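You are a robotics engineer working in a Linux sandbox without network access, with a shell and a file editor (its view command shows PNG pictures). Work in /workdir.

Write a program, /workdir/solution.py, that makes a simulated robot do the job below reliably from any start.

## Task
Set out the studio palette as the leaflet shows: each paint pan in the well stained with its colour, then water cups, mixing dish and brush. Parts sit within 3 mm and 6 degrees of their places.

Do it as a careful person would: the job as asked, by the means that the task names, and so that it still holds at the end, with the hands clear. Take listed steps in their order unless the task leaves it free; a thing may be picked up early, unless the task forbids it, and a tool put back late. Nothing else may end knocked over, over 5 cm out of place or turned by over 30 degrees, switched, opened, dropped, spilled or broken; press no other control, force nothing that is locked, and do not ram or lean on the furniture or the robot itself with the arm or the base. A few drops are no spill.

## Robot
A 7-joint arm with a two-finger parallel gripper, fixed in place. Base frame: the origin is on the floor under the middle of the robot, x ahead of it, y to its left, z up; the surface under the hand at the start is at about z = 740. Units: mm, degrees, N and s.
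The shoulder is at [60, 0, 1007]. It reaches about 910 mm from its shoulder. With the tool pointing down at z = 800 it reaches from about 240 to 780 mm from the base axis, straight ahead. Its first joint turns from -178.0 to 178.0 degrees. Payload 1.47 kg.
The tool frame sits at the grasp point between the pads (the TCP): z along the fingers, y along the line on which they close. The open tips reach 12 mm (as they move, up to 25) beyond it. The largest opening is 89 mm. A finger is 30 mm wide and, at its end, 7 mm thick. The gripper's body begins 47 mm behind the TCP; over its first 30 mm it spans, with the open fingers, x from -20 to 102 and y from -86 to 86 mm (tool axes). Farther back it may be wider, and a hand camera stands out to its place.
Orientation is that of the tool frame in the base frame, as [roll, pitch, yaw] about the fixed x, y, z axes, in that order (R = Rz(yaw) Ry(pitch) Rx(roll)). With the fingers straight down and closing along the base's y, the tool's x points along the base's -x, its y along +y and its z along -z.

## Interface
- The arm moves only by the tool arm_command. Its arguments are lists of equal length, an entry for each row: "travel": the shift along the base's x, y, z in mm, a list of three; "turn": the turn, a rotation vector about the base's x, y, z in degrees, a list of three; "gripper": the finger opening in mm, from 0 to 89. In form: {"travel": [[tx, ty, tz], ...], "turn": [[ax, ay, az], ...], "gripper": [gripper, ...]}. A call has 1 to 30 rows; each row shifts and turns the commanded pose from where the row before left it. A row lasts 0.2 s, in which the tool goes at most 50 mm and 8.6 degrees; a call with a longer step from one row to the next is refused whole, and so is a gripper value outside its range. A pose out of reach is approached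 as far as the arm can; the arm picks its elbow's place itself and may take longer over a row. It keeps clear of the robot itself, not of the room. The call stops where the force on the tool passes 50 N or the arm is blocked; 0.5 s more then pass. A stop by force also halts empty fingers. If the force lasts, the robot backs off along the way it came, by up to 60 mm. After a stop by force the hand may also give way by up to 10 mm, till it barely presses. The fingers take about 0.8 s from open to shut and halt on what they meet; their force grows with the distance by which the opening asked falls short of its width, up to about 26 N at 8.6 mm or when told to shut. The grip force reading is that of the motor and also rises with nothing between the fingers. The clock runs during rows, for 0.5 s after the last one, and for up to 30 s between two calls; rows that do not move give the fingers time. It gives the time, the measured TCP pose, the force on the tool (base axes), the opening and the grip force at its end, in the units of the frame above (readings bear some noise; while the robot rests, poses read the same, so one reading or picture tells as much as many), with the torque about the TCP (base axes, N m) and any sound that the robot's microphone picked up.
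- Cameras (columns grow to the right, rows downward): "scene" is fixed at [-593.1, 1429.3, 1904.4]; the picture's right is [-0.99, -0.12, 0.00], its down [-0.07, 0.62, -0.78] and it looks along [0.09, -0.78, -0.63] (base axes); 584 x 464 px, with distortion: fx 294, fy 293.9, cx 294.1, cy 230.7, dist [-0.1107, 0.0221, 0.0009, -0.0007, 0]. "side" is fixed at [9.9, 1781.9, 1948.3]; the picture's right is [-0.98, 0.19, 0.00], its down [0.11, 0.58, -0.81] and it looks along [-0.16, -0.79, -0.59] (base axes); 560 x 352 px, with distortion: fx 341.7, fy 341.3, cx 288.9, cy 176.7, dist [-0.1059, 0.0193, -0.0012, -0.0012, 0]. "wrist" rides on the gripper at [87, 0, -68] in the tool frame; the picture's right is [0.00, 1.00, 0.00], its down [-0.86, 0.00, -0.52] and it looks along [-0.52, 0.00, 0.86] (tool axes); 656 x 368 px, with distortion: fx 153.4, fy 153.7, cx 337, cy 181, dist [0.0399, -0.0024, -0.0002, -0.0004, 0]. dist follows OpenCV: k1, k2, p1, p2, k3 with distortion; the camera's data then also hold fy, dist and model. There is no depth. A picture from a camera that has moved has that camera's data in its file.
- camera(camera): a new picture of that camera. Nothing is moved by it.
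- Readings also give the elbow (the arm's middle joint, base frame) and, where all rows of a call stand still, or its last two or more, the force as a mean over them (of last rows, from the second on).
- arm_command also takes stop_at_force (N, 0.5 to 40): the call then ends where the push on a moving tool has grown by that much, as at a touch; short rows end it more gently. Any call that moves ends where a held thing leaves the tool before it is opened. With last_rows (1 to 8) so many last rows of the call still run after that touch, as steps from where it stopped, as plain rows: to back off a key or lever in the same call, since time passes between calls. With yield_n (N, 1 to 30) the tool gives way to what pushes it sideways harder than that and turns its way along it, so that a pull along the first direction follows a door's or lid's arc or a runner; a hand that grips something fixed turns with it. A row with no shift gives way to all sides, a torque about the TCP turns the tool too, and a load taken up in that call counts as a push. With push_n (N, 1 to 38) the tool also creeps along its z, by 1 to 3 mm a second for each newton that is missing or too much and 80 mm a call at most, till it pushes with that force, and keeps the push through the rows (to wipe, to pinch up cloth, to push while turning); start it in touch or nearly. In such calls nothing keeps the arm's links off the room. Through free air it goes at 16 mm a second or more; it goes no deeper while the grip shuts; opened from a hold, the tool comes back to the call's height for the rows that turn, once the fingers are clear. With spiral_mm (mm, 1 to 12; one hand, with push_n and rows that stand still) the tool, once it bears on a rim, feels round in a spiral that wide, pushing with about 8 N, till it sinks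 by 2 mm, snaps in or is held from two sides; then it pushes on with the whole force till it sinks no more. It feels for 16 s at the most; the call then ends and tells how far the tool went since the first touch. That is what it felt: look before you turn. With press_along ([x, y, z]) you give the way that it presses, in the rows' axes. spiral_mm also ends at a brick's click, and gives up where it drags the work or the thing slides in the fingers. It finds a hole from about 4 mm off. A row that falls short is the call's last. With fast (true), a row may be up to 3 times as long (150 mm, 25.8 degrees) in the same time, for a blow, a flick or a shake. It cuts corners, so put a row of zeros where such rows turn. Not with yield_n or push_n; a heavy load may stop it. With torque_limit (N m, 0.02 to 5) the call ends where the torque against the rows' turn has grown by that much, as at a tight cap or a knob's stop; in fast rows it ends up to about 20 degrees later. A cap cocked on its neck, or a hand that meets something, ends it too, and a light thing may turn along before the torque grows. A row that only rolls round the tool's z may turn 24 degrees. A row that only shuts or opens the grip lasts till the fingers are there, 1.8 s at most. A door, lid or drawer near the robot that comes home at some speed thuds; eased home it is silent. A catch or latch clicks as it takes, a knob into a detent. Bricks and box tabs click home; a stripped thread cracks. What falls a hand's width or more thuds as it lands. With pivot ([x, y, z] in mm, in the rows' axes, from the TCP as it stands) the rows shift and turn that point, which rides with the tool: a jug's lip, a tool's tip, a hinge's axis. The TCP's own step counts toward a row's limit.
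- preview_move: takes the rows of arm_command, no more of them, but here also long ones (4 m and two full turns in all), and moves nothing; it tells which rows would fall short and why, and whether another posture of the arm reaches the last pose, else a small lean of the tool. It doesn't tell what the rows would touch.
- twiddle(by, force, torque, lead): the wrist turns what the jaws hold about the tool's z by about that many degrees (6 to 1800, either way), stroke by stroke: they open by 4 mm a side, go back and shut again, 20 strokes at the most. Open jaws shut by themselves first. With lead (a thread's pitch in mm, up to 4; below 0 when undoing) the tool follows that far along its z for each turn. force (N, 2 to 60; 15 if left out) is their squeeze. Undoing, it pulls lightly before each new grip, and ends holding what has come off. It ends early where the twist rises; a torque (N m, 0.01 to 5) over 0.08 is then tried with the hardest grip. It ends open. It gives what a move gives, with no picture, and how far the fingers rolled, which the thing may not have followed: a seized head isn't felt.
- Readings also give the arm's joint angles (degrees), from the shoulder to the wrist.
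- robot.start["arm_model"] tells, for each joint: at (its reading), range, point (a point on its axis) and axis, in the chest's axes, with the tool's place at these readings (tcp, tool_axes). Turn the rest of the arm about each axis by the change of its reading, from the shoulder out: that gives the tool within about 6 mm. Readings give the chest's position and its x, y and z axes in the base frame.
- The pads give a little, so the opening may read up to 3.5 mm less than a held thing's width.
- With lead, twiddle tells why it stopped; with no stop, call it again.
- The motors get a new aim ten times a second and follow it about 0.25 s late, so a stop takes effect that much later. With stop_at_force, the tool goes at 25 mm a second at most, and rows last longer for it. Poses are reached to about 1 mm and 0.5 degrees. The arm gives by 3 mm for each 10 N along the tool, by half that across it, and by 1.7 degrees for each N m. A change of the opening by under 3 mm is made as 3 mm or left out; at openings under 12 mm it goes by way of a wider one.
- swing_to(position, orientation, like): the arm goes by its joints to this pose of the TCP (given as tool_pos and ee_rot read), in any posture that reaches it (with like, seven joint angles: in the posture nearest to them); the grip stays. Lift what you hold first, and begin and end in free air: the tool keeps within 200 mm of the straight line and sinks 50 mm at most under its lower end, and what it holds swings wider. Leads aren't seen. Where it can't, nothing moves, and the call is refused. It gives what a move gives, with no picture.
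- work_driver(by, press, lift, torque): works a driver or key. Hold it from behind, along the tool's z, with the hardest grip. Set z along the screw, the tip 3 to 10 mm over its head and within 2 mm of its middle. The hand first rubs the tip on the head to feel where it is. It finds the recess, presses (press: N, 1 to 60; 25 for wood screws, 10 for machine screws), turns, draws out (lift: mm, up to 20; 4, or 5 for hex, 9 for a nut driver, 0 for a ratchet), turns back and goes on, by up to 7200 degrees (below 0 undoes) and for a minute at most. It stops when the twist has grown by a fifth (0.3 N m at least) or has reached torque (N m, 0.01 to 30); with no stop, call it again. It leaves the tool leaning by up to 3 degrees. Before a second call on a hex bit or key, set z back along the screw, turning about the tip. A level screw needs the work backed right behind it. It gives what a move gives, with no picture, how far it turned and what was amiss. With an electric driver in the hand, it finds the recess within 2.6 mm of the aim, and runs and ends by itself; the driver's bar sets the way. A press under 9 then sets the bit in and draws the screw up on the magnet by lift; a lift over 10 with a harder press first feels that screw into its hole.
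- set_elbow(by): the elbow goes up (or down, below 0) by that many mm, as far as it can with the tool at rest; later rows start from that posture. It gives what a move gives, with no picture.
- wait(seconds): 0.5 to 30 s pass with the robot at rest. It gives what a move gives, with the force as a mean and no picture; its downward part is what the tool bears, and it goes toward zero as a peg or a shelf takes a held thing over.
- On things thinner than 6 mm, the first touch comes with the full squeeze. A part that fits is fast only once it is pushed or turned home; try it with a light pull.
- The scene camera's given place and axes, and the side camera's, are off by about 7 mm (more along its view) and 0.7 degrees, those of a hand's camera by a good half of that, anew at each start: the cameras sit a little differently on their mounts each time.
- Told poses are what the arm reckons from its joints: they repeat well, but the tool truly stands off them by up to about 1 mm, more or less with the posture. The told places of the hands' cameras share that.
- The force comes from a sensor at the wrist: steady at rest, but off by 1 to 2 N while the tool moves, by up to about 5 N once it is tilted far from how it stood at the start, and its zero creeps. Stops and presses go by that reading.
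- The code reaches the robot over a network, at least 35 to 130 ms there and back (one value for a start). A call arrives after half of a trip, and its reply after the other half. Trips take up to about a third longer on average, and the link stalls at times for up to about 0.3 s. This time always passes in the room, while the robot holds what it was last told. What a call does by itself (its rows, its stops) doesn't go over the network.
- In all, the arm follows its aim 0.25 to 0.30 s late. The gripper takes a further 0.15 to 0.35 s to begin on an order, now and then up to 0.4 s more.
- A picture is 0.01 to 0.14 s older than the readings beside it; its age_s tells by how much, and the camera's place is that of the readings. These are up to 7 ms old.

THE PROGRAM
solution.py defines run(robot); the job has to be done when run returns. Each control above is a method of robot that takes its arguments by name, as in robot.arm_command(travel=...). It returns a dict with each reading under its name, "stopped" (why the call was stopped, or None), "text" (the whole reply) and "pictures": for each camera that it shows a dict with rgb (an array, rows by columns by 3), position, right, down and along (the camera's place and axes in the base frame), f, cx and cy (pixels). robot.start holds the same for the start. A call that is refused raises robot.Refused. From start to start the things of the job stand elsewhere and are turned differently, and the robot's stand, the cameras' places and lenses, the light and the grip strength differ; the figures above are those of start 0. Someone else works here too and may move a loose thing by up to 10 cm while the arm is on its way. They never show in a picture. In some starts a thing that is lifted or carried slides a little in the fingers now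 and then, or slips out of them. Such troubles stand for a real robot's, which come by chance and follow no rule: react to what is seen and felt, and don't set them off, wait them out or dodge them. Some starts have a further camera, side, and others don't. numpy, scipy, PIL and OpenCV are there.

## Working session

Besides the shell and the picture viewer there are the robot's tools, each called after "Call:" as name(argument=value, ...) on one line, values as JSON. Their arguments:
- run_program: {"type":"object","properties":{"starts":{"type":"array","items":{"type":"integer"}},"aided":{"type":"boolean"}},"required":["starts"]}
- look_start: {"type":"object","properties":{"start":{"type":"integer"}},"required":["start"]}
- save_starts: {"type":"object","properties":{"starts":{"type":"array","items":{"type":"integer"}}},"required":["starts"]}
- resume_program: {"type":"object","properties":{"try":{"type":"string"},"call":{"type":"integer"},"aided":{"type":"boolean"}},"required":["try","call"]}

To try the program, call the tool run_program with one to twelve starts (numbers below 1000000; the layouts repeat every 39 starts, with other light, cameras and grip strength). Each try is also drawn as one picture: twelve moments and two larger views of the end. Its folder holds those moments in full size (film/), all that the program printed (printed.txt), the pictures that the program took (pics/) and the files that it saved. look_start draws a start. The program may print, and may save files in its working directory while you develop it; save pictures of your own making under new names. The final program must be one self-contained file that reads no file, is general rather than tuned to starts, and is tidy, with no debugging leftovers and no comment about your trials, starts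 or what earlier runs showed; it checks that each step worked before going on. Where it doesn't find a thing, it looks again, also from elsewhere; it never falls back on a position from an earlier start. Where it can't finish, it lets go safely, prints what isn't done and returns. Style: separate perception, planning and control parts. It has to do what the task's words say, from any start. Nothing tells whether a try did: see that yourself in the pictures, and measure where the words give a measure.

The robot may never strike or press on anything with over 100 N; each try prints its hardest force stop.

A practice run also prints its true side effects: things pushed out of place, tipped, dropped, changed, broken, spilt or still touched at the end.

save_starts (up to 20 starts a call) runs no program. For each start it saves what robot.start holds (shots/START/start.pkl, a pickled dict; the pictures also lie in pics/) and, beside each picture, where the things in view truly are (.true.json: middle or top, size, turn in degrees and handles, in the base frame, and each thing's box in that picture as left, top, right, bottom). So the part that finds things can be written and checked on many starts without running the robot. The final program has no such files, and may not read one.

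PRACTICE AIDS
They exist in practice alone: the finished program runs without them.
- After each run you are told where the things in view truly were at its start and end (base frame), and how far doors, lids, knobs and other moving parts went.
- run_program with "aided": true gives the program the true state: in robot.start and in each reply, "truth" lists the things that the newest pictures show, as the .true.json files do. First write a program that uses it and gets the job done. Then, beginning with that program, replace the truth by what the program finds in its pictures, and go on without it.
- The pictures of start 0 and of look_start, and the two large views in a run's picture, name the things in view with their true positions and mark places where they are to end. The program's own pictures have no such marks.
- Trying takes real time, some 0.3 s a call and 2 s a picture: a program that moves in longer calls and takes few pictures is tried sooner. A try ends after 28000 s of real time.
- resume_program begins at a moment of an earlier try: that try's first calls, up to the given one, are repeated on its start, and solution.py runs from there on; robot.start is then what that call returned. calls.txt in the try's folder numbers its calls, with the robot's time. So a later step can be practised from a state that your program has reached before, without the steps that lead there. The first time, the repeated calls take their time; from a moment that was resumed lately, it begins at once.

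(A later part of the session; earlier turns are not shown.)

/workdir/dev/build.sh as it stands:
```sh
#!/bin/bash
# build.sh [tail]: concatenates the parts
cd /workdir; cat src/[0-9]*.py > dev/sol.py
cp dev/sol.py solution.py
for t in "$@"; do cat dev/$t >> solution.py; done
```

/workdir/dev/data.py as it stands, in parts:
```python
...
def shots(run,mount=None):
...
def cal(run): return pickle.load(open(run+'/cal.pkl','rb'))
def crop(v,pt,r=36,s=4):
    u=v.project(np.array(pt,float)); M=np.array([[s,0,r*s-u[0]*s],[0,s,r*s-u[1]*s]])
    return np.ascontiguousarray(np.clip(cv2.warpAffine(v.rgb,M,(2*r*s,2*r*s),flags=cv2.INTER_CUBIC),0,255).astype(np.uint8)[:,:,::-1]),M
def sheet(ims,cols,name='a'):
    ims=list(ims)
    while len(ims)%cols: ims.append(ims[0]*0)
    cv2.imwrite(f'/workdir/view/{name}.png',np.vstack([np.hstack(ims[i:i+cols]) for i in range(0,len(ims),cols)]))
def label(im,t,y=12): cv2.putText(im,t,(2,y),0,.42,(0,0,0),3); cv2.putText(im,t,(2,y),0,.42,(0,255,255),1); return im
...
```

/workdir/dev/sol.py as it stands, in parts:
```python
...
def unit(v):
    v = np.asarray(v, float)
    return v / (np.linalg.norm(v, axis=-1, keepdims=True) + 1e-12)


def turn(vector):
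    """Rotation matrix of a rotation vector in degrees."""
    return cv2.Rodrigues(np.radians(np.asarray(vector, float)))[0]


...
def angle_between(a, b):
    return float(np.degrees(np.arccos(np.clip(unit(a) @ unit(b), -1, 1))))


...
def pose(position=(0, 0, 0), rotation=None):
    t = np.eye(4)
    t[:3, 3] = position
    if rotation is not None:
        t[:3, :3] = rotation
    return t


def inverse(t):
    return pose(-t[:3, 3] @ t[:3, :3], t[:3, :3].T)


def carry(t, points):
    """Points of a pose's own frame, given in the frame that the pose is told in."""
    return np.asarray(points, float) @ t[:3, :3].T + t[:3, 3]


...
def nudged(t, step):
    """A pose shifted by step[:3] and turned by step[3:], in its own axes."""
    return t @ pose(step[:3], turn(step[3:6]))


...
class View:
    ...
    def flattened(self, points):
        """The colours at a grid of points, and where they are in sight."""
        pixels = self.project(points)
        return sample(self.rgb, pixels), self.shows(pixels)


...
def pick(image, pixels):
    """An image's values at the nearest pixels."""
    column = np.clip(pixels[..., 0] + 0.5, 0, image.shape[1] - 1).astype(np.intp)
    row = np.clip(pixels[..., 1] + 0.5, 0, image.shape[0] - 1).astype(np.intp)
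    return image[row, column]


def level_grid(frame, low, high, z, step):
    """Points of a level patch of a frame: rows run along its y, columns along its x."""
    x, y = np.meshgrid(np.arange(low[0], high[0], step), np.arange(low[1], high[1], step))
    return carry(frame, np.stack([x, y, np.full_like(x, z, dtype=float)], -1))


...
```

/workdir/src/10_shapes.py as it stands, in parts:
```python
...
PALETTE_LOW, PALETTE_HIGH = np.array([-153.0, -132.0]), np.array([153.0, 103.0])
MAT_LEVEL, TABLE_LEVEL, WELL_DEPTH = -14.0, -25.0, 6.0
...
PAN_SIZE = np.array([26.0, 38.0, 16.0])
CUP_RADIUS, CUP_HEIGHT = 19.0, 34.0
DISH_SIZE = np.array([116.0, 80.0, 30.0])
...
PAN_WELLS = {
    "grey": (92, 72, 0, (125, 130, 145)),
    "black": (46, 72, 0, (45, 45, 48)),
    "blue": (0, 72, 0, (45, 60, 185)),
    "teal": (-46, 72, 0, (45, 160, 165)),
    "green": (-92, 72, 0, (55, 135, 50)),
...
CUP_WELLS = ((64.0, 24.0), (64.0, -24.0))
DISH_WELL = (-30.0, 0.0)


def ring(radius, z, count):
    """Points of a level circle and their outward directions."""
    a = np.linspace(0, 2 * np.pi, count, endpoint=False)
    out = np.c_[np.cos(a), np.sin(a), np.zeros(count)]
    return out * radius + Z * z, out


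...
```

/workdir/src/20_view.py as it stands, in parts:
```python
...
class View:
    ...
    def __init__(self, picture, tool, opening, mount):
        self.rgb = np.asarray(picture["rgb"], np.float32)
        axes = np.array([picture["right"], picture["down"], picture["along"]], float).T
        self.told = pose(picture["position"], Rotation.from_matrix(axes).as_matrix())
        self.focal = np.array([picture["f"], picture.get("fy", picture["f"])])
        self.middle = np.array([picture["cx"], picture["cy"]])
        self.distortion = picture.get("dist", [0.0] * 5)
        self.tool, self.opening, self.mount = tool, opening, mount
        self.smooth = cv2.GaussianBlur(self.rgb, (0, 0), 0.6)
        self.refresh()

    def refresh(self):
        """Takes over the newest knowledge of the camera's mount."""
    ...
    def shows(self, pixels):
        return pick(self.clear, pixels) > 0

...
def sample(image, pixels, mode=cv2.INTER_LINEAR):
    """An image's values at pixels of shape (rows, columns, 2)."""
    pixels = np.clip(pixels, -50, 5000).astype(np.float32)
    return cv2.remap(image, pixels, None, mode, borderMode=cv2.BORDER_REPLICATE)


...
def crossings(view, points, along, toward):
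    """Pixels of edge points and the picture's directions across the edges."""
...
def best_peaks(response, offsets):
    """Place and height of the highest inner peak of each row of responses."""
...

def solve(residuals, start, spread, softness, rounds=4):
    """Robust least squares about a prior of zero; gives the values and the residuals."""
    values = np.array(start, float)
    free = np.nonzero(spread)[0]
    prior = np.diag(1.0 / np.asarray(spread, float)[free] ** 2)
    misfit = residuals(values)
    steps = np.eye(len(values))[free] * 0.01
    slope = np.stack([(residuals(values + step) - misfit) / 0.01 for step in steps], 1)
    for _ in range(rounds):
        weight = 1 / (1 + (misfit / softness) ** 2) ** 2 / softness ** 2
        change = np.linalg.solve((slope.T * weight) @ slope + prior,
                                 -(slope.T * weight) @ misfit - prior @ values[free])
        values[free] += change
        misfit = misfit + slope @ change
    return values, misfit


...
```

View /workdir/view/a.png

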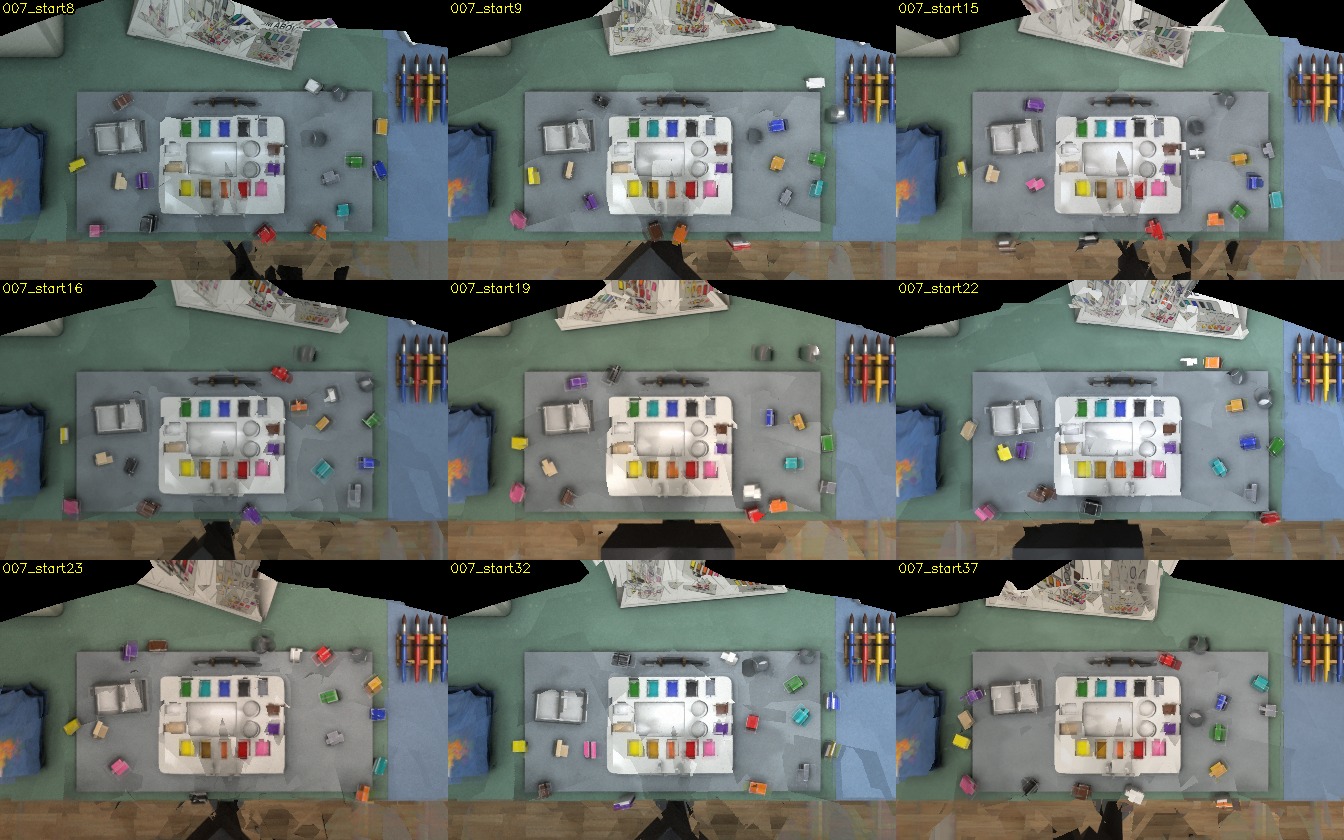

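```bash
cd /workdir && cat > src/15_solids.py <<'E'
RIDGE, STEP, EDGE = range(3)


def box_ring(width, length, z):
    return np.array([(x * width / 2, y * length / 2, z)
                     for x, y in ((1, -1), (1, 1), (-1, 1), (-1, -1))])


def round_rings(profile, count):
    return [ring(radius, z, count)[0] for radius, z in profile]


class Shape:
    """A kind of part: a solid of level rings (top first) and the lines that pictures show of it.

    A line is a bright RIDGE, a STEP toward a paler side, or just an EDGE.  It
    shows when the camera stands on the side of both of its two gates.
    """

    def __init__(self, kind, rings, rests, grain):
        self.kind, self.rests, self.grain = kind, rests, grain
        self.rings = np.array(rings, float)
        self.is_round = self.rings.shape[1] > 4
        self.radius = float(np.linalg.norm(self.rings, axis=2).max())
        self.ahead = np.roll(self.rings, -1, 1)
        walls = unit(np.cross(self.rings[1:] - self.rings[:-1], (self.ahead - self.rings)[:-1]))
        cap = np.broadcast_to(Z, walls[:1].shape)
        self.faces = np.concatenate([cap, walls, -cap])
        self.skin = self._skin()
        self.rows = np.zeros((0, 17))

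    def _skin(self):
        """Points all over the solid's surface."""
        points = []
        for upper, lower in zip(self.rings, self.rings[1:]):
            for share in np.linspace(0, 1, int(abs(upper[0, 2] - lower[0, 2]) / 7) + 2):
                level = upper + (lower - upper) * share
                for a, b in zip(level, np.roll(level, -1, 0)):
                    points += list(np.linspace(a, b, int(np.linalg.norm(b - a) / 7) + 1, endpoint=False))
        return np.unique(np.round(points, 2), axis=0)

    def line(self, a, b, look, toward, first, second, weight=1.0):
        length = np.linalg.norm(b - a)
        count = max(1, round(length / (4 * self.grain)))
        for share in (np.arange(count) + 0.5) / count:
            row = np.r_[a + (b - a) * share, unit(b - a), toward, first, second,
                        look, weight * length / count]
            self.rows = np.vstack([self.rows, row])

    def edge(self, a, b, one, other, outline, crease):
        for first, second, weight in ((one, -other, outline), (-one, other, outline), (one, other, crease)):
            if weight:
                self.line(a, b, EDGE, one + other, first, second, weight)

    def ring_edges(self, level, outline=1.0, crease=0.0):
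        for k, (a, b) in enumerate(zip(self.rings[level], self.ahead[level])):
            self.edge(a, b, self.faces[level, k], self.faces[level + 1, k], outline, crease)

    def wall_edges(self, level, outline=1.0, crease=0.0):
        for k, (a, b) in enumerate(zip(self.rings[level], self.rings[level + 1])):
            self.edge(a, b, self.faces[level + 1, k - 1], self.faces[level + 1, k], outline, crease)

    def rim(self, inward, downward, weight):
        """A bright line round the top, which reaches so far onto the top and down the wall."""
        for a, b, out in zip(self.rings[0], self.ahead[0], self.faces[1]):
            for top, wall in ((1, 1), (1, -1), (-1, 1))[:3 if downward else 2]:
                middle = -(out * inward * (top > 0) + Z * downward * (wall > 0)) / 2
                self.line(a + middle, b + middle, RIDGE, out + Z, top * Z, wall * out, weight)

    def band(self, level, z, look, paler, weight=1.0):
        """A line round the wall below a ring."""
        share = (z - self.rings[level, 0, 2]) / (self.rings[level + 1, 0, 2] - self.rings[level, 0, 2])
        points = self.rings[level] + (self.rings[level + 1] - self.rings[level]) * share
        for a, b, out in zip(points, np.roll(points, -1, 0), self.faces[level + 1]):
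            self.line(a, b, look, paler * Z, out, out, weight)


def pan_shape(painted):
    width, length, height = PAN_SIZE
    rings = [box_ring(width, length, height / 2), box_ring(width, length, 3 - height / 2),
             box_ring(width - 3.6, length - 3.6, -height / 2)]
    rests = [(np.eye(3), 180), (turn(Y * 90), 360), (turn(Y * 59), 360), (turn(X * 90), 360)]
    shape = Shape("pan", rings, rests + [(turn(Y * 180), 180)], 1.25)
    if painted:
        shape.rim(1.5, 1.2, 1.5)
        shape.band(0, -1.5, STEP, -1)
    else:
        shape.ring_edges(0, 1.5, 1.5)
    shape.wall_edges(0, 0.7, 0.0 if painted else 0.5)
    shape.wall_edges(1, 0.7)
    shape.ring_edges(1, 0.5)
    shape.ring_edges(2, 0.5, 0.3)
    return shape


def cup_shape():
    top = CUP_HEIGHT / 2
    rings = round_rings([(CUP_RADIUS, top), (CUP_RADIUS, 3 - top), (CUP_RADIUS - 1.8, -top)], 24)
    shape = Shape("cup", rings, [(np.eye(3), 0), (turn(Y * 90), 360)], 1.25)
    shape.rim(1.2, 0.0, 1.5)
    for a, b, out in zip(shape.rings[0], shape.ahead[0], shape.faces[1]):
        shape.line(a, b, EDGE, Z, -Z, out)
    shape.wall_edges(0, 0.4)
    shape.ring_edges(1, 0.4)
    shape.ring_edges(2, 0.4)
    return shape


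def dish_shape():
    length, width, height = DISH_SIZE
    floor, top = -height / 2, height / 2
    shape = Shape("dish", [box_ring(length, width, floor + 16), box_ring(length, width, floor)],
                  [(np.eye(3), 180)], 2.2)
    shape.rim(2.5, 0.0, 1.0)
    tab = box_ring(7, 42, top)
    for a, b in zip(tab, np.roll(tab, -1, 0)):
        shape.line(a, b, EDGE, np.cross(b - a, Z), Z, Z, 0.6)
    shape.tab = np.vstack([tab, tab - Z * 14, (tab + np.roll(tab, 1, 0)) / 2])
    return shape


def brush_shape():
    """The brush lies along its z, the bristles at the lower end."""
    profile = [(2.8, 85), (5.4, 35), (5.4, -36), (4.8, -61.5), (4.8, -72), (1.0, -85)]
    shape = Shape("brush", round_rings(profile, 12), [(turn(Y * 90), 360)], 1.7)
    for level in (0, 1):
        for k, (a, b) in enumerate(zip(shape.rings[level], shape.rings[level + 1])):
            one, other = shape.faces[level + 1, k - 1], shape.faces[level + 1, k]
            shape.line(a, b, STEP, one + other, one, -other)
            shape.line(a, b, STEP, one + other, -one, other)
    for level in (2, 3, 4):
        shape.wall_edges(level, 0.7)
    shape.ring_edges(0, 3.0)
    shape.band(1, -36, STEP, -1, 3.0)
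    shape.band(2, -61.5, STEP, 1, 3.0)
    return shape


PAINTED_PAN, WHITE_PAN = pan_shape(True), pan_shape(False)
CUP, DISH, BRUSH = cup_shape(), dish_shape(), brush_shape()


E
cat > src/25_ground.py <<'E'
# =============================================================================
# Perception: the ground
# =============================================================================


def mosaic(views, points):
    """The colours at a grid of points, each the median of the three best views of it."""
    colours, merits = [], []
    for view in views:
        colour, seen = view.flattened(points)
        sight = view.eye - points
        colours.append(colour)
        merits.append(seen * sight[..., 2] / (sight ** 2).sum(-1))
    best = np.argsort(-np.array(merits), 0)[:3]
    colours = np.take_along_axis(np.array(colours), best[..., None], 0)
    seen = np.take_along_axis(np.array(merits), best, 0) > 0
    return np.median(np.where(seen[..., None], colours, colours[:1]), 0), seen[0]


class Ground:
    """The heights of table, mat and palette, and of the tall things that stand behind them."""

    LOW, HIGH = np.array([-700, -400]), np.array([700, 500])

    def __init__(self, palette, views):
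        self.palette = palette
        self.mat_low, self.mat_high = self._mat_outline(views)
        self.floor = np.full((self.HIGH - self.LOW)[::-1], TABLE_LEVEL, np.float32)
        self._paint(self.mat_low, self.mat_high, MAT_LEVEL)
        self._paint(PALETTE_LOW, PALETTE_HIGH, 0.0)
        for x, y, angle, _ in PAN_WELLS.values():
            half = (PAN_SIZE[1::-1] if angle else PAN_SIZE[:2]) / 2 + 2
            self._paint((x, y) - half, (x, y) + half, -WELL_DEPTH)
        self._paint(DISH_WELL - DISH_SIZE[:2] / 2 - 2, DISH_WELL + DISH_SIZE[:2] / 2 + 2, -WELL_DEPTH)
        for well in CUP_WELLS:
            cv2.circle(self.floor, self._cell(well), int(CUP_RADIUS + 2), -WELL_DEPTH, -1)
        for x in (-FORK_X, FORK_X):
            self._paint((x - 3, FORK_Y - 12), (x + 3, FORK_Y + 12), FORK_TOP)
            self._paint((x - 4, FORK_Y - 7), (x + 4, FORK_Y + 7), FORK_SADDLE)
        self.tall = self._tall_things(views)

    def _cell(self, point):
        return tuple(int(v) for v in np.round(np.subtract(point, self.LOW)))

    def _paint(self, low, high, level):
        cv2.rectangle(self.floor, self._cell(low), self._cell(high), float(level), -1)

    def _mat_outline(self, views):
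        """The first long straight edge on each side of the palette."""
        step, low, high = 2.0, np.array([-520.0, -320.0]), np.array([520.0, 320.0])
        picture, seen = mosaic(views, level_grid(self.palette, low, high, MAT_LEVEL, step))
        tone = cv2.GaussianBlur(np.log(picture + 10), (0, 0), 0.8)
        hue = tone - 0.7 * tone.mean(2, keepdims=True)
        outline = np.zeros((2, 2))
        for axis in (0, 1):
            rise = np.linalg.norm(np.gradient(hue, axis=1 - axis), axis=2) * seen
            across = np.arange(low[1 - axis], high[1 - axis], step)
            span = np.abs(across) < 130 if axis == 0 else np.abs(np.abs(across) - 240) < 80
            profile = np.median(np.compress(span, rise, axis), axis)
            places = np.arange(low[axis], high[axis], step)
            for side, (sign, start) in enumerate(((-1, PALETTE_LOW[axis]), (1, PALETTE_HIGH[axis]))):
                outward = np.nonzero(sign * (places - start) > 25)[0][::sign]
                first = np.argmax(profile[outward] > 0.3 * profile[outward].max())
                outline[side, axis] = places[outward[first + profile[outward[first:first + 3]].argmax()]]
        return outline

    def _tall_things(self, views):
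        """Heights for the leaflet and other large pale things beyond the mat, which lean back."""
        step = 5
        points = level_grid(self.palette, self.LOW, self.HIGH, TABLE_LEVEL, step)
        picture, seen = mosaic(views, points)
        behind = self.local(points)[..., 1] > self.mat_high[1] + 15
        table = np.median(picture[behind & seen & (self.local(points)[..., 1] < self.mat_high[1] + 45)], 0)
        pale = behind & (~seen | (picture.min(2) > 1.5 * table.min() + 10))
        pale = cv2.morphologyEx(pale.astype(np.uint8), cv2.MORPH_OPEN, np.ones((3, 3), np.uint8))
        count, labels, stats, _ = cv2.connectedComponentsWithStats(pale)
        large = np.isin(labels, 1 + np.nonzero(stats[1:, cv2.CC_STAT_AREA] * step ** 2 > 6000)[0])
        large = np.maximum.accumulate(large, 0).astype(np.uint8)
        depth = cv2.distanceTransform(cv2.dilate(large, np.ones((3, 3), np.uint8)), cv2.DIST_L2, 3)
        heights = (TABLE_LEVEL + np.minimum(depth * step * 4, 330)).astype(np.float32)
        return cv2.resize(heights, self.floor.shape[::-1], interpolation=cv2.INTER_LINEAR)

    def local(self, points):
        return carry(inverse(self.palette), points)

    def height(self, points, heights=None):
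        """The height of the floor (or of another map of heights) under points."""
        cells = self.local(points)[..., :2] - self.LOW
        return pick(self.floor if heights is None else heights, cells) + self.palette[2, 3]

    def downhill(self, point, radius):
        """The way in which the floor steps down round a point, or None where it is level."""
        around, out = ring(radius, 0, 24)
        slope = -self.height(point + around) @ out
        return unit(slope) if np.linalg.norm(slope) > 15 else None

    def rest_height(self, shape, rotation, spots):
        """The heights at which a part, so turned, meets the floor when its middle is over spots."""
        skin = shape.skin @ rotation.T
        skin = skin[skin[:, 2] < skin[:, 2].min() + 13]
        return (self.height(np.asarray(spots)[..., None, :] + skin) - skin[:, 2]).max(-1)

    def is_on_palette(self, point, margin=0.0):
        spot = self.local(point)[..., :2]
        return ((spot > PALETTE_LOW - margin) & (spot < PALETTE_HIGH + margin)).all(-1)


E
python3 - <<'E'
import re
p='/workdir/src/10_shapes.py'
s=open(p).read()
s=s.replace("DISH_WELL = (-30.0, 0.0)\n","DISH_WELL = (-30.0, 0.0)\nFORK_X, FORK_Y, FORK_SADDLE, FORK_TOP = 28.0, -114.7, 4.5, 14.0\n")
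open(p,'w').write(s)
E
dev/build.sh log.py gather.py; cd dev; cat > t6.py <<'E'
from data import *
import sys
ims=[]
for run in sorted(glob.glob('/workdir/runs/00[67]_*')):
    V=[v for v in shots(run) if v.tag in('cal','survey')]; C=cal(run)
    t=time.time(); G=Ground(C['P'],V); print(run[-9:],G.mat_low,G.mat_high,round(time.time()-t,1))
    m=mosaic(V,level_grid(C['P'],G.LOW,G.HIGH,-25,4))[0]
    m[...,0]=np.where(G.tall[::4,::4]>-20,255,m[...,0])
    ims.append(np.ascontiguousarray(m[::-1,:,::-1].astype(np.uint8)))
sheet(ims,4)
for s in (PAINTED_PAN,WHITE_PAN,CUP,DISH,BRUSH): print(s.kind,len(s.rows),len(s.skin))
E
python3 t6.py
```

```text
06_start1 [-372. -180.] [370. 170.] 0.7
06_start2 [-370. -180.] [370. 170.] 0.6
06_start4 [-370. -180.] [372. 170.] 0.6
7_start15 [-370. -180.] [370. 170.] 0.9
7_start16 [-370. -180.] [370. 170.] 0.8
7_start19 [-370. -180.] [370. 170.] 0.7
7_start22 [-370. -180.] [370. 168.] 0.8
7_start23 [-370. -180.] [370. 170.] 0.8
7_start32 [-370. -180.] [370. 170.] 0.8
7_start37 [-370. -180.] [370. 170.] 0.8
07_start8 [-370. -180.] [370. 170.] 0.8
07_start9 [-370. -180.] [370. 170.] 0.9
pan 254 78
pan 240 78
cup 456 168
dish 100 232
brush 648 336
```

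View /workdir/view/a.png

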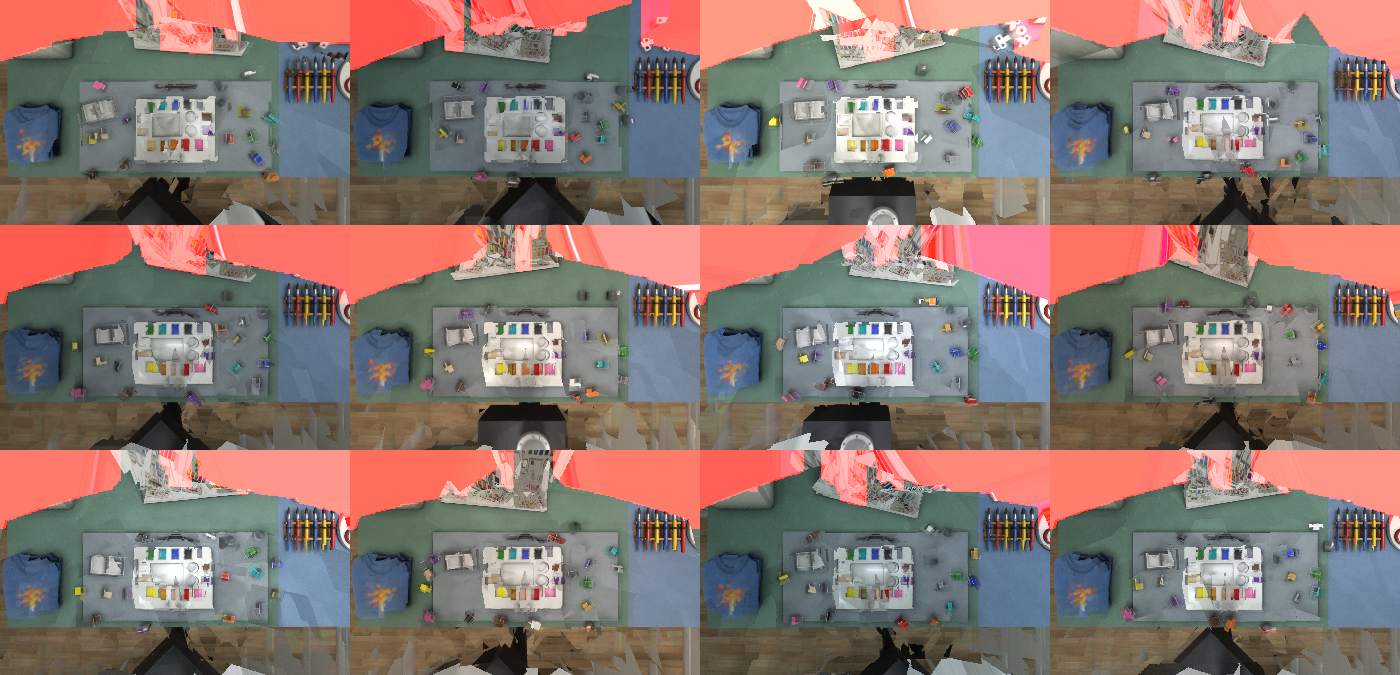

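```bash
cd /workdir && python3 - <<'E'
p='/workdir/src/25_ground.py'
s=open(p).read()
a=s.index('        behind = self.local(points)')
b=s.index('        pale = cv2.morphologyEx')
s=s[:a]+'''        hue = picture / (picture.mean(2, keepdims=True) + 1)
        tint = np.linalg.norm(hue - np.median(hue[seen & self.is_on_palette(points)], 0), axis=2)
        behind = self.local(points)[..., 1] - self.mat_high[1]
        table = np.median(tint[seen & (behind > 15) & (behind < 45)])
        pale = (behind > 15) & (~seen | (tint < 0.5 * table))
'''+s[b:]
open(p,'w').write(s)
E
cat > src/30_parts.py <<'E'
# =============================================================================
# Perception: the parts
# =============================================================================

FAINT = 0.07


class Part:
    """A part as it was last seen."""

    def __init__(self, shape, where, score=0.0):
        self.shape, self.pose, self.score = shape, where, score
        self.name = shape.kind

    @property
    def centre(self):
        return self.pose[:3, 3]

    @property
    def tilt(self):
        return angle_between(self.pose[:3, 2], Z)

    def surface(self):
        extra = [self.shape.tab] if self.shape is DISH else []
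        return carry(self.pose, np.vstack([self.shape.skin] + extra))

    def overlaps(self, other):
        """Whether the two reach well into each other."""
        if np.linalg.norm(self.centre - other.centre) > self.shape.radius + other.shape.radius:
            return False
        for a, b in ((self, other), (other, self)):
            inside = carry(inverse(a.pose) @ b.pose, np.vstack([b.shape.skin, 0.5 * b.shape.skin]))
            if (np.abs(inside) < np.abs(a.shape.skin).max(0) * 0.75).all(1).mean() > 0.02:
                return True
        return False


def line_weights(shape, eyes):
    """How much each line of a shape counts from eyes given in the shape's own frame."""
    rows = shape.rows
    sight = unit(eyes[..., None, :] - rows[:, :3])
    gates = np.minimum((sight * rows[:, 9:12]).sum(-1), (sight * rows[:, 12:15]).sum(-1))
    facing = np.where(rows[:, 15] == STEP, np.abs((sight * rows[:, 6:9]).sum(-1)) < 0.97, True)
    length = np.sqrt(np.maximum(1 - (sight * rows[:, 3:6]).sum(-1) ** 2, 0))
    return rows[:, 16] * length * (gates > 0) * facing


def line_responses(before, middle, after, far_before, far_after):
    """How much tones sampled across a line look like a ridge, a step and an edge."""
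    pale, left, right = middle[..., 3], far_before[..., 3], far_after[..., 3]
    ridge = np.minimum(pale - (left + right) / 2, 3 * (pale - np.maximum(left, right)))
    change = after - before
    return ridge, change[..., 3], np.sqrt((change[..., :3] ** 2).mean(-1))


def saturated(response):
    response = np.maximum(response - 0.015, 0)
    return response / (response + FAINT)


def part_marks(view, shape, where, reach, hidden=None):
    """Where a picture shows a part's lines: points, pixels, directions, weights, strengths."""
    weights = line_weights(shape, carry(inverse(where), view.eye))
    rows, weights = shape.rows[weights > 0], weights[weights > 0]
    points, axes = carry(where, rows[:, :3]), where[:3, :3].T
    pixels, across = crossings(view, points, rows[:, 3:6] @ axes, rows[:, 6:9] @ axes)
    good = view.shows(pixels + 2 * across) & view.shows(pixels - 2 * across)
    if hidden is not None:
        good &= ~hidden(view, points)
    rows, pixels, across, weights = rows[good], pixels[good], across[good], weights[good]
    if not len(rows):
        return None
    offsets = np.arange(-reach - 2.5, reach + 2.6, 0.5)
    tones = sample(view.tone, pixels[:, None] + across[:, None] * offsets[:, None])
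    responses = line_responses(tones[:, 2:-6], tones[:, 4:-4], tones[:, 6:-2], tones[:, :-8], tones[:, 8:])
    response = np.choose(rows[:, 15:16].astype(int), responses)
    offsets = offsets[4:-4]
    offset, height = best_peaks(response * (1 - 0.4 * (offsets / (reach + 0.5)) ** 2), offsets)
    return rows[:, :3], pixels + across * offset[:, None], across, weights, saturated(height)


LOOSE, LEVEL = (8, 8, 8, 20, 20, 20), (8, 8, 0, 0, 0, 20)


def fit_part(shape, where, views, spread=LOOSE, reaches=(4, 3, 2, 1.5), frame=None, hidden=None):
    """Fits a part's pose to pictures; it may shift and turn by spread along a frame's axes."""
    hub = pose(where[:3, 3], None if frame is None else frame[:3, :3])
    local, values = inverse(hub) @ where, np.zeros(6)
    score = 0.0
    for reach in reaches:
        marks = [(v, part_marks(v, shape, where, reach, hidden)) for v in views]
        marks = [(v, *m) for v, m in marks if m is not None]
        if not marks:
            break
        weights, strengths = (np.concatenate([m[k] for m in marks]) for k in (4, 5))

        def residuals(trial):
            moved = nudged(hub, trial) @ local
            return np.concatenate([((v.project(carry(moved, points)) - seen) * across).sum(1)
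                                   for v, points, seen, across, _, _ in marks])

        values, misfit = solve(residuals, values, spread, 0.4 + reach / 4,
                               weights * strengths / (4 * shape.grain))
        where = nudged(hub, values) @ local
        met = weights * strengths / (1 + (misfit / 0.9) ** 4)
        score = float(met.sum() / (weights.sum() + 30))
    return Part(shape, where, score)


def best_views(views, point, radius, count):
    """The nearest views that show the surroundings of a point."""
    around = point + ring(radius, 0, 8)[0]
    merits = [(v.shows(v.project(around)).mean() ** 3 * unit(v.eye - point)[2] ** 0.5
               / np.linalg.norm(v.eye - point)) for v in views]
    return [views[i] for i in np.argsort(merits)[::-1][:count] if merits[i] > 0.35 * max(merits) > 0]


class Patch:
    """A piece of a picture as a camera facing it would see it, with maps of its lines."""

    WAYS = 16

    def __init__(self, view, centre, grain, half):
        sight = unit(centre - view.eye)
        right = unit(np.cross(sight, Y))
        self.axes = np.array([right, np.cross(sight, right), sight]).T
        self.eye, self.half, self.size = view.eye, half, 2 * half + 1
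        self.zoom = np.linalg.norm(centre - view.eye) / grain
        fine = (np.arange(2 * self.size) - self.size + 0.5) * grain / 2
        pixels = view.project(centre + fine[None, :, None] * right + fine[:, None, None] * self.axes[:, 1])
        tone = cv2.resize(sample(view.tone, pixels), None, fx=0.5, fy=0.5, interpolation=cv2.INTER_AREA)
        self.seen = cv2.erode(view.shows(pixels[::2, ::2]).astype(np.uint8), np.ones((3, 3), np.uint8))
        grid = np.stack(np.meshgrid(*[np.arange(self.size)] * 2), -1)
        maps = np.zeros((3, self.WAYS, self.size, self.size), np.float32)
        for k, way in enumerate(ring(1, 0, self.WAYS)[0][:self.WAYS // 2, :2]):
            before, after, far_before, far_after = (sample(tone, grid + way * d) for d in (-1, 1, -1.7, 1.7))
            maps[:, k] = line_responses(before, tone, after, far_before, far_after)
            maps[:, k + self.WAYS // 2] = maps[:, k] * np.reshape((1, -1, 1), (3, 1, 1))
        maps -= 0.6 * np.abs(np.roll(np.maximum(maps, 0), self.WAYS // 4, 1))
        maps = (np.where(self.seen, saturated(maps), 0.2) * 255).astype(np.uint8)
        self.busy = cv2.blur(maps[EDGE].max(0) * self.seen, (21, 21))[half - 14:half + 15, half - 14:half + 15].max()
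        cross = cv2.getStructuringElement(cv2.MORPH_CROSS, (3, 3))
        self.maps = np.array([cv2.dilate(m, cross) for m in maps.reshape(-1, self.size, self.size)]).ravel()

    def project(self, points):
        local = (points - self.eye) @ self.axes
        return local[..., :2] / local[..., 2:] * self.zoom

    def _flat(self, pixels):
        pixels = np.round(pixels).astype(np.int32)
        return pixels[..., 0] + pixels[..., 1] * self.size

    def scores(self, shape, rotations, centres, count=36):
        """How well a shape shows in each rotation at each of that rotation's centres."""
        middle = centres.mean(1)
        weights = line_weights(shape, np.einsum("hi,hij->hj", self.eye - middle, rotations)).cumsum(1)
        chosen = (weights[:, None] < (weights[:, -1:] * (np.arange(count) + 0.5) / count)[..., None]).sum(2)
        rows = shape.rows[chosen]
        points, along, toward = (rows[..., k:k + 3] @ rotations.transpose(0, 2, 1) for k in (0, 3, 6))
        pixels, across = crossings(self, points + middle[:, None], along, toward)
        way = np.round(np.arctan2(across[..., 1], across[..., 0]) / (2 * np.pi) * self.WAYS) % self.WAYS
        lines = ((rows[..., 15] * self.WAYS + way).astype(np.int32) * self.size ** 2
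                 + self._flat(pixels - self.project(middle)[:, None]))
        cells = lines[..., None] + self._flat(self.project(centres) + self.half)[:, None]
        return self.maps.take(cells, mode="clip").sum(1, dtype=np.uint16) / (255 * count)


def resting_turns(shape, downhill, rests):
    """The rotations in which a part may lie, also leaning over a step."""
    step = min(10.0, 190 * shape.grain / shape.radius)
    level = [[turn(Z * angle) @ rest for angle in np.arange(0, period or 1, step)]
             for rest, period in shape.rests[:rests]]
    rotations = sum(level, [])
    if downhill is not None and shape is not BRUSH:
        leans = ((16, -35), (16, 35), (26, 0), (36, -25), (36, 25)) if shape is not DISH else ((7, 0),)
        for lean, aside in leans:
            rotations += [turn(turn(Z * aside) @ np.cross(Z, downhill) * lean) @ r for r in level[0]]
    return np.array(rotations)


def guesses(shape, patches, spot, ground, rests):
    """The few best poses of a shape within the tile round a spot."""
    steps = (np.arange(16) - 7.5) * 1.6 * shape.grain
    spots = spot + np.stack([*np.meshgrid(steps, steps), np.zeros((16, 16))], -1).reshape(-1, 3)
    rotations = resting_turns(shape, ground.downhill(spot, 30 * shape.grain), rests)
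    centres = np.repeat(spots[None], len(rotations), 0)
    centres[..., 2] = ground.rest_heights(shape, rotations, spots)
    scores = np.mean([patch.scores(shape, rotations, centres) for patch in patches], 0)
    found = []
    for index in np.argsort(-scores.max(1))[:25]:
        where = pose(centres[index, scores[index].argmax()], rotations[index])
        if all(angle_between(where[:3, 2], other.pose[:3, 2]) > 28
               or np.linalg.norm(where[:3, 3] - other.centre) > 15 for other in found):
            found.append(Part(shape, where, scores[index].max()))
    return [part for part in found[:3] if part.score > max(0.28, found[0].score - 0.1)]


def search(shapes, views, ground, low, high, rests=3, skip=lambda spot: False):
    """Parts of these shapes (of one grain) within a box of the palette's frame, the best first."""
    grain, radius = shapes[0].grain, max(shape.radius for shape in shapes)
    tile = 16 * 1.6 * grain
    counts = np.ceil(np.subtract(high, low) / tile - 1e-6)
    first = np.add(low, high) / 2 - (counts - 1) * tile / 2
    rough = []
    for spot in level_grid(ground.palette, first, first + (counts - 0.5) * tile, 0, tile).reshape(-1, 3):
        spot[2] = ground.height(spot) + 10
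        if skip(spot):
            continue
        patches = [Patch(v, spot, grain, int((radius + tile * 0.75) / grain) + 4)
                   for v in best_views(views, spot, min(radius, 30), 3)]
        if patches and np.median([patch.busy for patch in patches]) > 12:
            rough += [part for shape in shapes for part in guesses(shape, patches, spot, ground, rests)]
    rough.sort(key=lambda part: -part.score)
    fitted = []
    for i, part in enumerate(rough):
        rivals = [other for other in rough[:i] if np.linalg.norm(other.centre - part.centre) < 0.7 * radius]
        if sum(o.shape is part.shape for o in rivals) < 4 and all(o.score < part.score + 0.15 for o in rivals):
            fitted.append(fit_part(part.shape, part.pose, best_views(views, part.centre, min(radius, 30), 4)))
    return sorted(fitted, key=lambda part: -part.score)


E
python3 - <<'E'
p='/workdir/src/20_view.py'
s=open(p).read()
s=s.replace("""        self.refresh()

    def refresh""","""        tone = np.log(self.smooth + 30)
        self.tone = np.dstack([tone, tone.min(2)])
        self.refresh()

    def refresh""")
s=s.replace("def solve(residuals, start, spread, softness, rounds=4):","def solve(residuals, start, spread, softness, trust=1.0, rounds=4):")
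s=s.replace("weight = 1 / (1 +","weight = trust / (1 +")
open(p,'w').write(s)
p='/workdir/src/25_ground.py'
s=open(p).read()
a=s.index('    def rest_height(')
b=s.index('    def is_on_palette')
s=s[:a]+'''    def rest_heights(self, shape, rotations, spots):
        """For each rotation, the heights at which a part meets the floor with its middle over spots."""
        skin = shape.skin @ rotations.transpose(0, 2, 1)
        lowest = np.argsort(skin[..., 2], 1)[:, :len(shape.skin) * 2 // 3:len(shape.skin) // 60 + 1]
        skin = np.take_along_axis(skin, lowest[..., None], 1)
        stride = (1, self.floor.shape[1])
        cells = (np.round(skin @ self.palette[:3, :2]) @ stride).astype(np.int32)[..., None] \\
            + (np.round(self.local(spots)[:, :2] - self.LOW) @ stride).astype(np.int32)
        return (self.floor.take(cells, mode="clip") - skin[..., 2:].astype(np.float32)).max(1) + self.palette[2, 3]

'''+s[b:]
open(p,'w').write(s)
E
dev/build.sh log.py gather.py; cd dev; cat >> data.py <<'E'

def draw(im,M,v,part,col=None):
    w=line_weights(part.shape,carry(inverse(part.pose),v.eye)); rows=part.shape.rows[w>0]
    for r,u in zip(rows,v.project(carry(part.pose,rows[:,:3]))):
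        p=M@np.r_[u,1]; cv2.circle(im,(int(p[0]*4),int(p[1]*4)),4,col or [(0,0,255),(0,255,0),(255,255,0)][int(r[15])],-1,8,2)
    return im
def sname(s): return 'white' if s is WHITE_PAN else s.kind
def nms(parts):
    out=[]
    for p in parts:
        if not any(p.overlaps(o) for o in out): out.append(p)
    return out
E
cat > t7.py <<'E'
from data import *
import sys,os
for r in sys.argv[1:]:
    run='/workdir/runs/'+r
    V=[v for v in shots(run) if v.tag in('cal','survey')]; C=cal(run); G=Ground(C['P'],V)
    t=time.time()
    dish=search([DISH],V,G,(-420,-200),(420,210),skip=lambda s:G.is_on_palette(s))
    print(r,'dish',[(np.round(G.local(d.centre)),round(d.score,2)) for d in nms(dish)[:3]],round(time.time()-t,1)); t=time.time()
    br=search([BRUSH],V,G,(-40,125),(40,165))
    print('brush',[(np.round(G.local(d.centre),1),np.round(d.pose[:3,2]@G.palette[:3,:3],2),round(d.score,2)) for d in br[:3]],round(time.time()-t,1)); t=time.time()
    ps=search([PAINTED_PAN,WHITE_PAN,CUP],V,G,(-440,-235),(440,245),skip=lambda s:G.is_on_palette(s,-5))
    print(len(ps),'fits',round(time.time()-t,1))
    out=nms(dish[:1]+br[:1]+ps)
    for p in out[:24]:
        tr=min(C['truth'],key=lambda t:np.linalg.norm(t['centre']-p.centre)); d=p.centre-tr['centre']
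        print('  %-6s %.2f'%(sname(p.shape),p.score),np.round(G.local(p.centre)),'tilt %.0f'%p.tilt, ('%s %s tilt %s'%(tr['name'],np.round(d,1),tr['tilt']) if np.linalg.norm(d)<15 else '-'))
E
python3 t7.py 007_start15
```

```text
007_start15 dish [(array([-265.,   54.,    1.]), 0.66), (array([415., 163.,  -0.]), 0.21), (array([-257.,  -22.,    1.]), 0.18)] 10.6
brush [(array([  6.8, 139.9,  -5.5]), array([-1.  ,  0.  , -0.02]), 0.5), (array([  5.1, 143.9, -10.4]), array([-1.  , -0.01, -0.02]), 0.45), (array([ -1.3, 144.3, -10. ]), array([1.  , 0.02, 0.03]), 0.42)] 0.6
879 fits 95.4
  dish   0.66 [-265.   54.    1.] tilt 0 mixing dish [ 1.1  0.1 -0.9] tilt 0
  brush  0.50 [  7. 140.  -6.] tilt 91 -
  white  0.74 [192.  16.  -4.] tilt 2 white paint pan [1.8 0.3 0.2] tilt 0
  white  0.68 [ -75. -195.  -10.] tilt 61 black paint pan [ 3.8  2.9 -0.7] tilt 59
  pan    0.65 [-223.  134.   -5.] tilt 1 purple paint pan [ 2.4  0.1 -0.1] tilt 0
  white  0.64 [-323.  -38.   -5.] tilt 5 beige paint pan [1.2 0.1 0.1] tilt 0
  white  0.64 [300.   2.  -6.] tilt 3 gold paint pan [ 1.9  0.2 -1.8] tilt 0
  white  0.64 [-211.  -64.   -5.] tilt 3 pink paint pan [1.5 1.1 0. ] tilt 0
  white  0.63 [-393.  -20.  -12.] tilt 94 yellow paint pan [ 0.8  0.2 -1.1] tilt 90
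  white  0.63 [367.  26.  -3.] tilt 5 grey paint pan [1.7 1.3 1.7] tilt 0
  pan    0.63 [ 387. -100.  -15.] tilt 1 teal paint pan [1.6 0.3 0.7] tilt 0
  pan    0.63 [  82. -165.   -4.] tilt 0 red paint pan [1.9 0.4 0.3] tilt 0
  white  0.61 [ 236. -144.   -5.] tilt 6 orange paint pan [ 0.9  0.1 -0.4] tilt 0
  white  0.61 [330. -54.  -7.] tilt 2 blue paint pan [ 2.3 -0.  -2.2] tilt 0
  pan    0.60 [ 294. -125.   -4.] tilt 0 green paint pan [1.2 0.6 0.7] tilt 0
  white  0.58 [-290. -193.  -10.] tilt 90 brown paint pan [8.1 8.  0.4] tilt 90
  white  0.57 [439. 196. -14.] tilt 61 -
  white  0.53 [-287. -217.  -10.] tilt 95 brown paint pan [ -6.7 -11.1   0.3] tilt 90
  white  0.49 [-362.  -50.   -1.] tilt 90 -
  white  0.49 [-452.  -57.  -11.] tilt 64 -
  white  0.49 [-378.   -4.   -1.] tilt 90 -
  white  0.47 [-8. 85. 16.] tilt 60 -
  white  0.47 [-411.  -28.  -11.] tilt 99 -
  white  0.47 [-56. 149.  -3.] tilt 87 -
```

```bash
cd /workdir/dev; cat > t8.py <<'E'
from data import *
import sys,os,cProfile,pstats
run='/workdir/runs/007_start15'
V=[v for v in shots(run) if v.tag in('cal','survey')]; C=cal(run); G=Ground(C['P'],V)
cProfile.run("ps=search([PAINTED_PAN,WHITE_PAN,CUP],V,G,(150,-200),(400,170))",'/tmp/prof')
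pstats.Stats('/tmp/prof').sort_stats('cumtime').print_stats(16)
for p in ps:
    if p.shape is CUP: print(np.round(G.local(p.centre)),round(p.score,2),round(p.tilt))
print([(t['name'],np.round(G.local(t['centre']))) for t in C['truth'] if 'cup' in t['name']])
E
python3 t8.py | cut -c1-150 | grep -v '^$'; echo $OMP_NUM_THREADS; python3 -c "import numpy,cv2,scipy;print(numpy.__version__,cv2.__version__,scipy.__version__)"
```

```text
Thu Dec 24 04:31:39 2026    /tmp/prof
         4249949 function calls in 30.215 seconds
   Ordered by: cumulative time
   List reduced from 205 to 16 due to restriction <16>
   ncalls  tottime  percall  cumtime  percall filename:lineno(function)
        1    0.000    0.000   30.216   30.216 {built-in method builtins.exec}
        1    0.000    0.000   30.216   30.216 <string>:1(<module>)
        1    0.182    0.182   30.215   30.215 /workdir/dev/sol.py:864(search)
      285    0.128    0.000   18.787    0.066 /workdir/dev/sol.py:847(guesses)
      846    2.158    0.003   14.192    0.017 /workdir/dev/sol.py:819(scores)
     4218    2.128    0.001    5.777    0.001 /workdir/dev/sol.py:704(line_weights)
   126913    5.660    0.000    5.660    0.000 {method 'reduce' of 'numpy.ufunc' objects}
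      285    0.879    0.003    5.414    0.019 /workdir/dev/sol.py:789(__init__)
      227    0.057    0.000    4.613    0.020 /workdir/dev/sol.py:751(fit_part)
    48202    0.061    0.000    3.692    0.000 {method 'sum' of 'numpy.ndarray' objects}
     1131    3.494    0.003    3.494    0.003 {method 'take' of 'numpy.ndarray' objects}
     3372    0.328    0.000    2.531    0.001 /workdir/dev/sol.py:727(part_marks)
    39819    2.012    0.000    2.376    0.000 /workdir/dev/sol.py:346(project)
    11400    0.710    0.000    2.018    0.000 /workdir/dev/sol.py:802(<genexpr>)
    59291    0.570    0.000    2.003    0.000 /workdir/dev/sol.py:21(unit)
[ 233. -112.    5.] 0.28 79
[191.  82.   3.] 0.27 93
[191.  82.   3.] 0.26 93
[300.  34.   4.] 0.26 83
[350. 153.   3.] 0.26 86
[ 171. -199.   -1.] 0.26 89
[ 277. -199.   -2.] 0.26 97
[264. 156.   5.] 0.26 94
[300.  34.   3.] 0.26 84
[ 388. -171.   -4.] 0.25 81
[ 172. -190.    7.] 0.24 104
[338.   5.   2.] 0.24 94
[273. 155.   4.] 0.24 89
[387. 129.   3.] 0.24 91
[320. -98.   4.] 0.24 84
[405. 129.  -6.] 0.23 95
[ 323. -145.    6.] 0.23 88
[ 286. -165.    6.] 0.23 96
[389.  65.  -5.] 0.23 91
[ 283. -145.    5.] 0.23 87
[ 387. -136.    3.] 0.23 91
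[399. 167.  -5.] 0.22 89
[173.  46.   7.] 0.22 85
[ 255. -110.    3.] 0.22 84
[ 161. -141.   14.] 0.22 93
[306. -93.   7.] 0.21 89
[ 159. -207.   -7.] 0.21 87
[264. 152.   4.] 0.21 87
[ 196. -145.    6.] 0.21 86
[353. -47.   3.] 0.21 97
[348. -93.   4.] 0.2 93
[ 319. -201.   -7.] 0.2 85
[311. -98.   6.] 0.2 85
[263. 154.   3.] 0.2 87
[387. -83.   4.] 0.2 86
[409. 130.  -6.] 0.2 88
[173.  22.   9.] 0.2 92
[ 180. -195.   -1.] 0.2 87
[398. 168.  -3.] 0.2 92
[189.  84.   5.] 0.2 90
[299. -35.   2.] 0.19 83
[389. -82.   4.] 0.19 93
[ 164. -193.    6.] 0.19 84
[ 277. -127.    3.] 0.19 88
[ 271. -149.    6.] 0.19 86
[342.   9.   5.] 0.18 80
[326. -93.   4.] 0.18 91
[ 158. -142.   16.] 0.18 85
[409. 161.  -7.] 0.18 92
[188.  81.   5.] 0.18 93
[310. -33.   2.] 0.18 90
[ 199. -150.    5.] 0.17 82
[387. 103.   4.] 0.17 91
[389. -46.  -5.] 0.17 92
[236. 159.   5.] 0.17 94
[ 156. -145.   13.] 0.16 92
[211.   7.   6.] 0.15 103
[175.   8.   3.] 0.14 96
[139.  35.  21.] 0.14 91
[347. -13.   5.] 0.14 85
[156.  15.  18.] 0.13 88
[190.  45.   5.] 0.12 79
[209.   9.   2.] 0.12 85
[223.  76.   4.] 0.12 88
[284. 137.   5.] 0.11 94
[173. -31.   5.] 0.08 83
[('small water cup', array([189.,  79.,   4.]))]

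2.3.5 4.12.0 1.16.1
```

```bash
cd /workdir/dev; cat > t9.py <<'E'
from data import *
ims=[]
spots={'006_start4':None,'007_start9':None,'007_start16':None,'007_start19':None,'007_start23':None,'007_start37':None}
for r in spots:
    run='/workdir/runs/'+r
    V=shots(run); C=cal(run); seen=[]
    for t in C['truth']:
        if 'cup' not in t['name'] or t['tilt']<10: continue
        c=np.array(t['centre'])
        if any(np.linalg.norm(c-d)<10 for d in seen): continue
        seen.append(c); print(r,t)
        a=best_views([v for v in V if v.tag in('cal','survey')],c,25,3); b=best_views([v for v in V if v.tag not in('cal','survey')],c,25,3)
        for v in (a+a+a)[:3]+(b+b+b)[:3]:
            d=np.linalg.norm(v.eye-c); 
            ims.append(label(crop(v,c,36,3)[0],'%s %s %d %d'%(r[9:],v.tag[:5],t['tilt'],d)))
sheet(ims,6)
E
python3 t9.py
```

```text
006_start4 {'name': 'small water cup', 'centre': [657.0, -150.0, 759.0], 'size': [38.0, 38.0, 34.0], 'yaw': 86.0, 'tilt': 90, 'foot_top_z': [734.0, 784.0]}
007_start9 {'name': 'small water cup', 'centre': [731.0, 127.0, 759.0], 'size': [38.0, 38.0, 34.0], 'yaw': 42.0, 'tilt': 90, 'foot_top_z': [736.0, 781.0]}
007_start16 {'name': 'small water cup', 'centre': [694.0, 376.0, 759.0], 'size': [38.0, 38.0, 34.0], 'yaw': 133.0, 'tilt': 90, 'foot_top_z': [734.0, 784.0]}
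007_start19 {'name': 'small water cup', 'centre': [658.0, -311.0, 759.0], 'size': [38.0, 38.0, 34.0], 'yaw': 88.0, 'tilt': 90, 'foot_top_z': [732.0, 785.0]}
007_start23 {'name': 'small water cup', 'centre': [560.0, 473.0, 762.0], 'size': [38.0, 38.0, 34.0], 'yaw': 47.0, 'tilt': 24, 'foot_top_z': [739.0, 786.0]}
007_start37 {'name': 'small water cup', 'centre': [742.0, 362.0, 763.0], 'size': [38.0, 38.0, 34.0], 'yaw': 83.0, 'tilt': 25, 'foot_top_z': [736.0, 789.0]}
```

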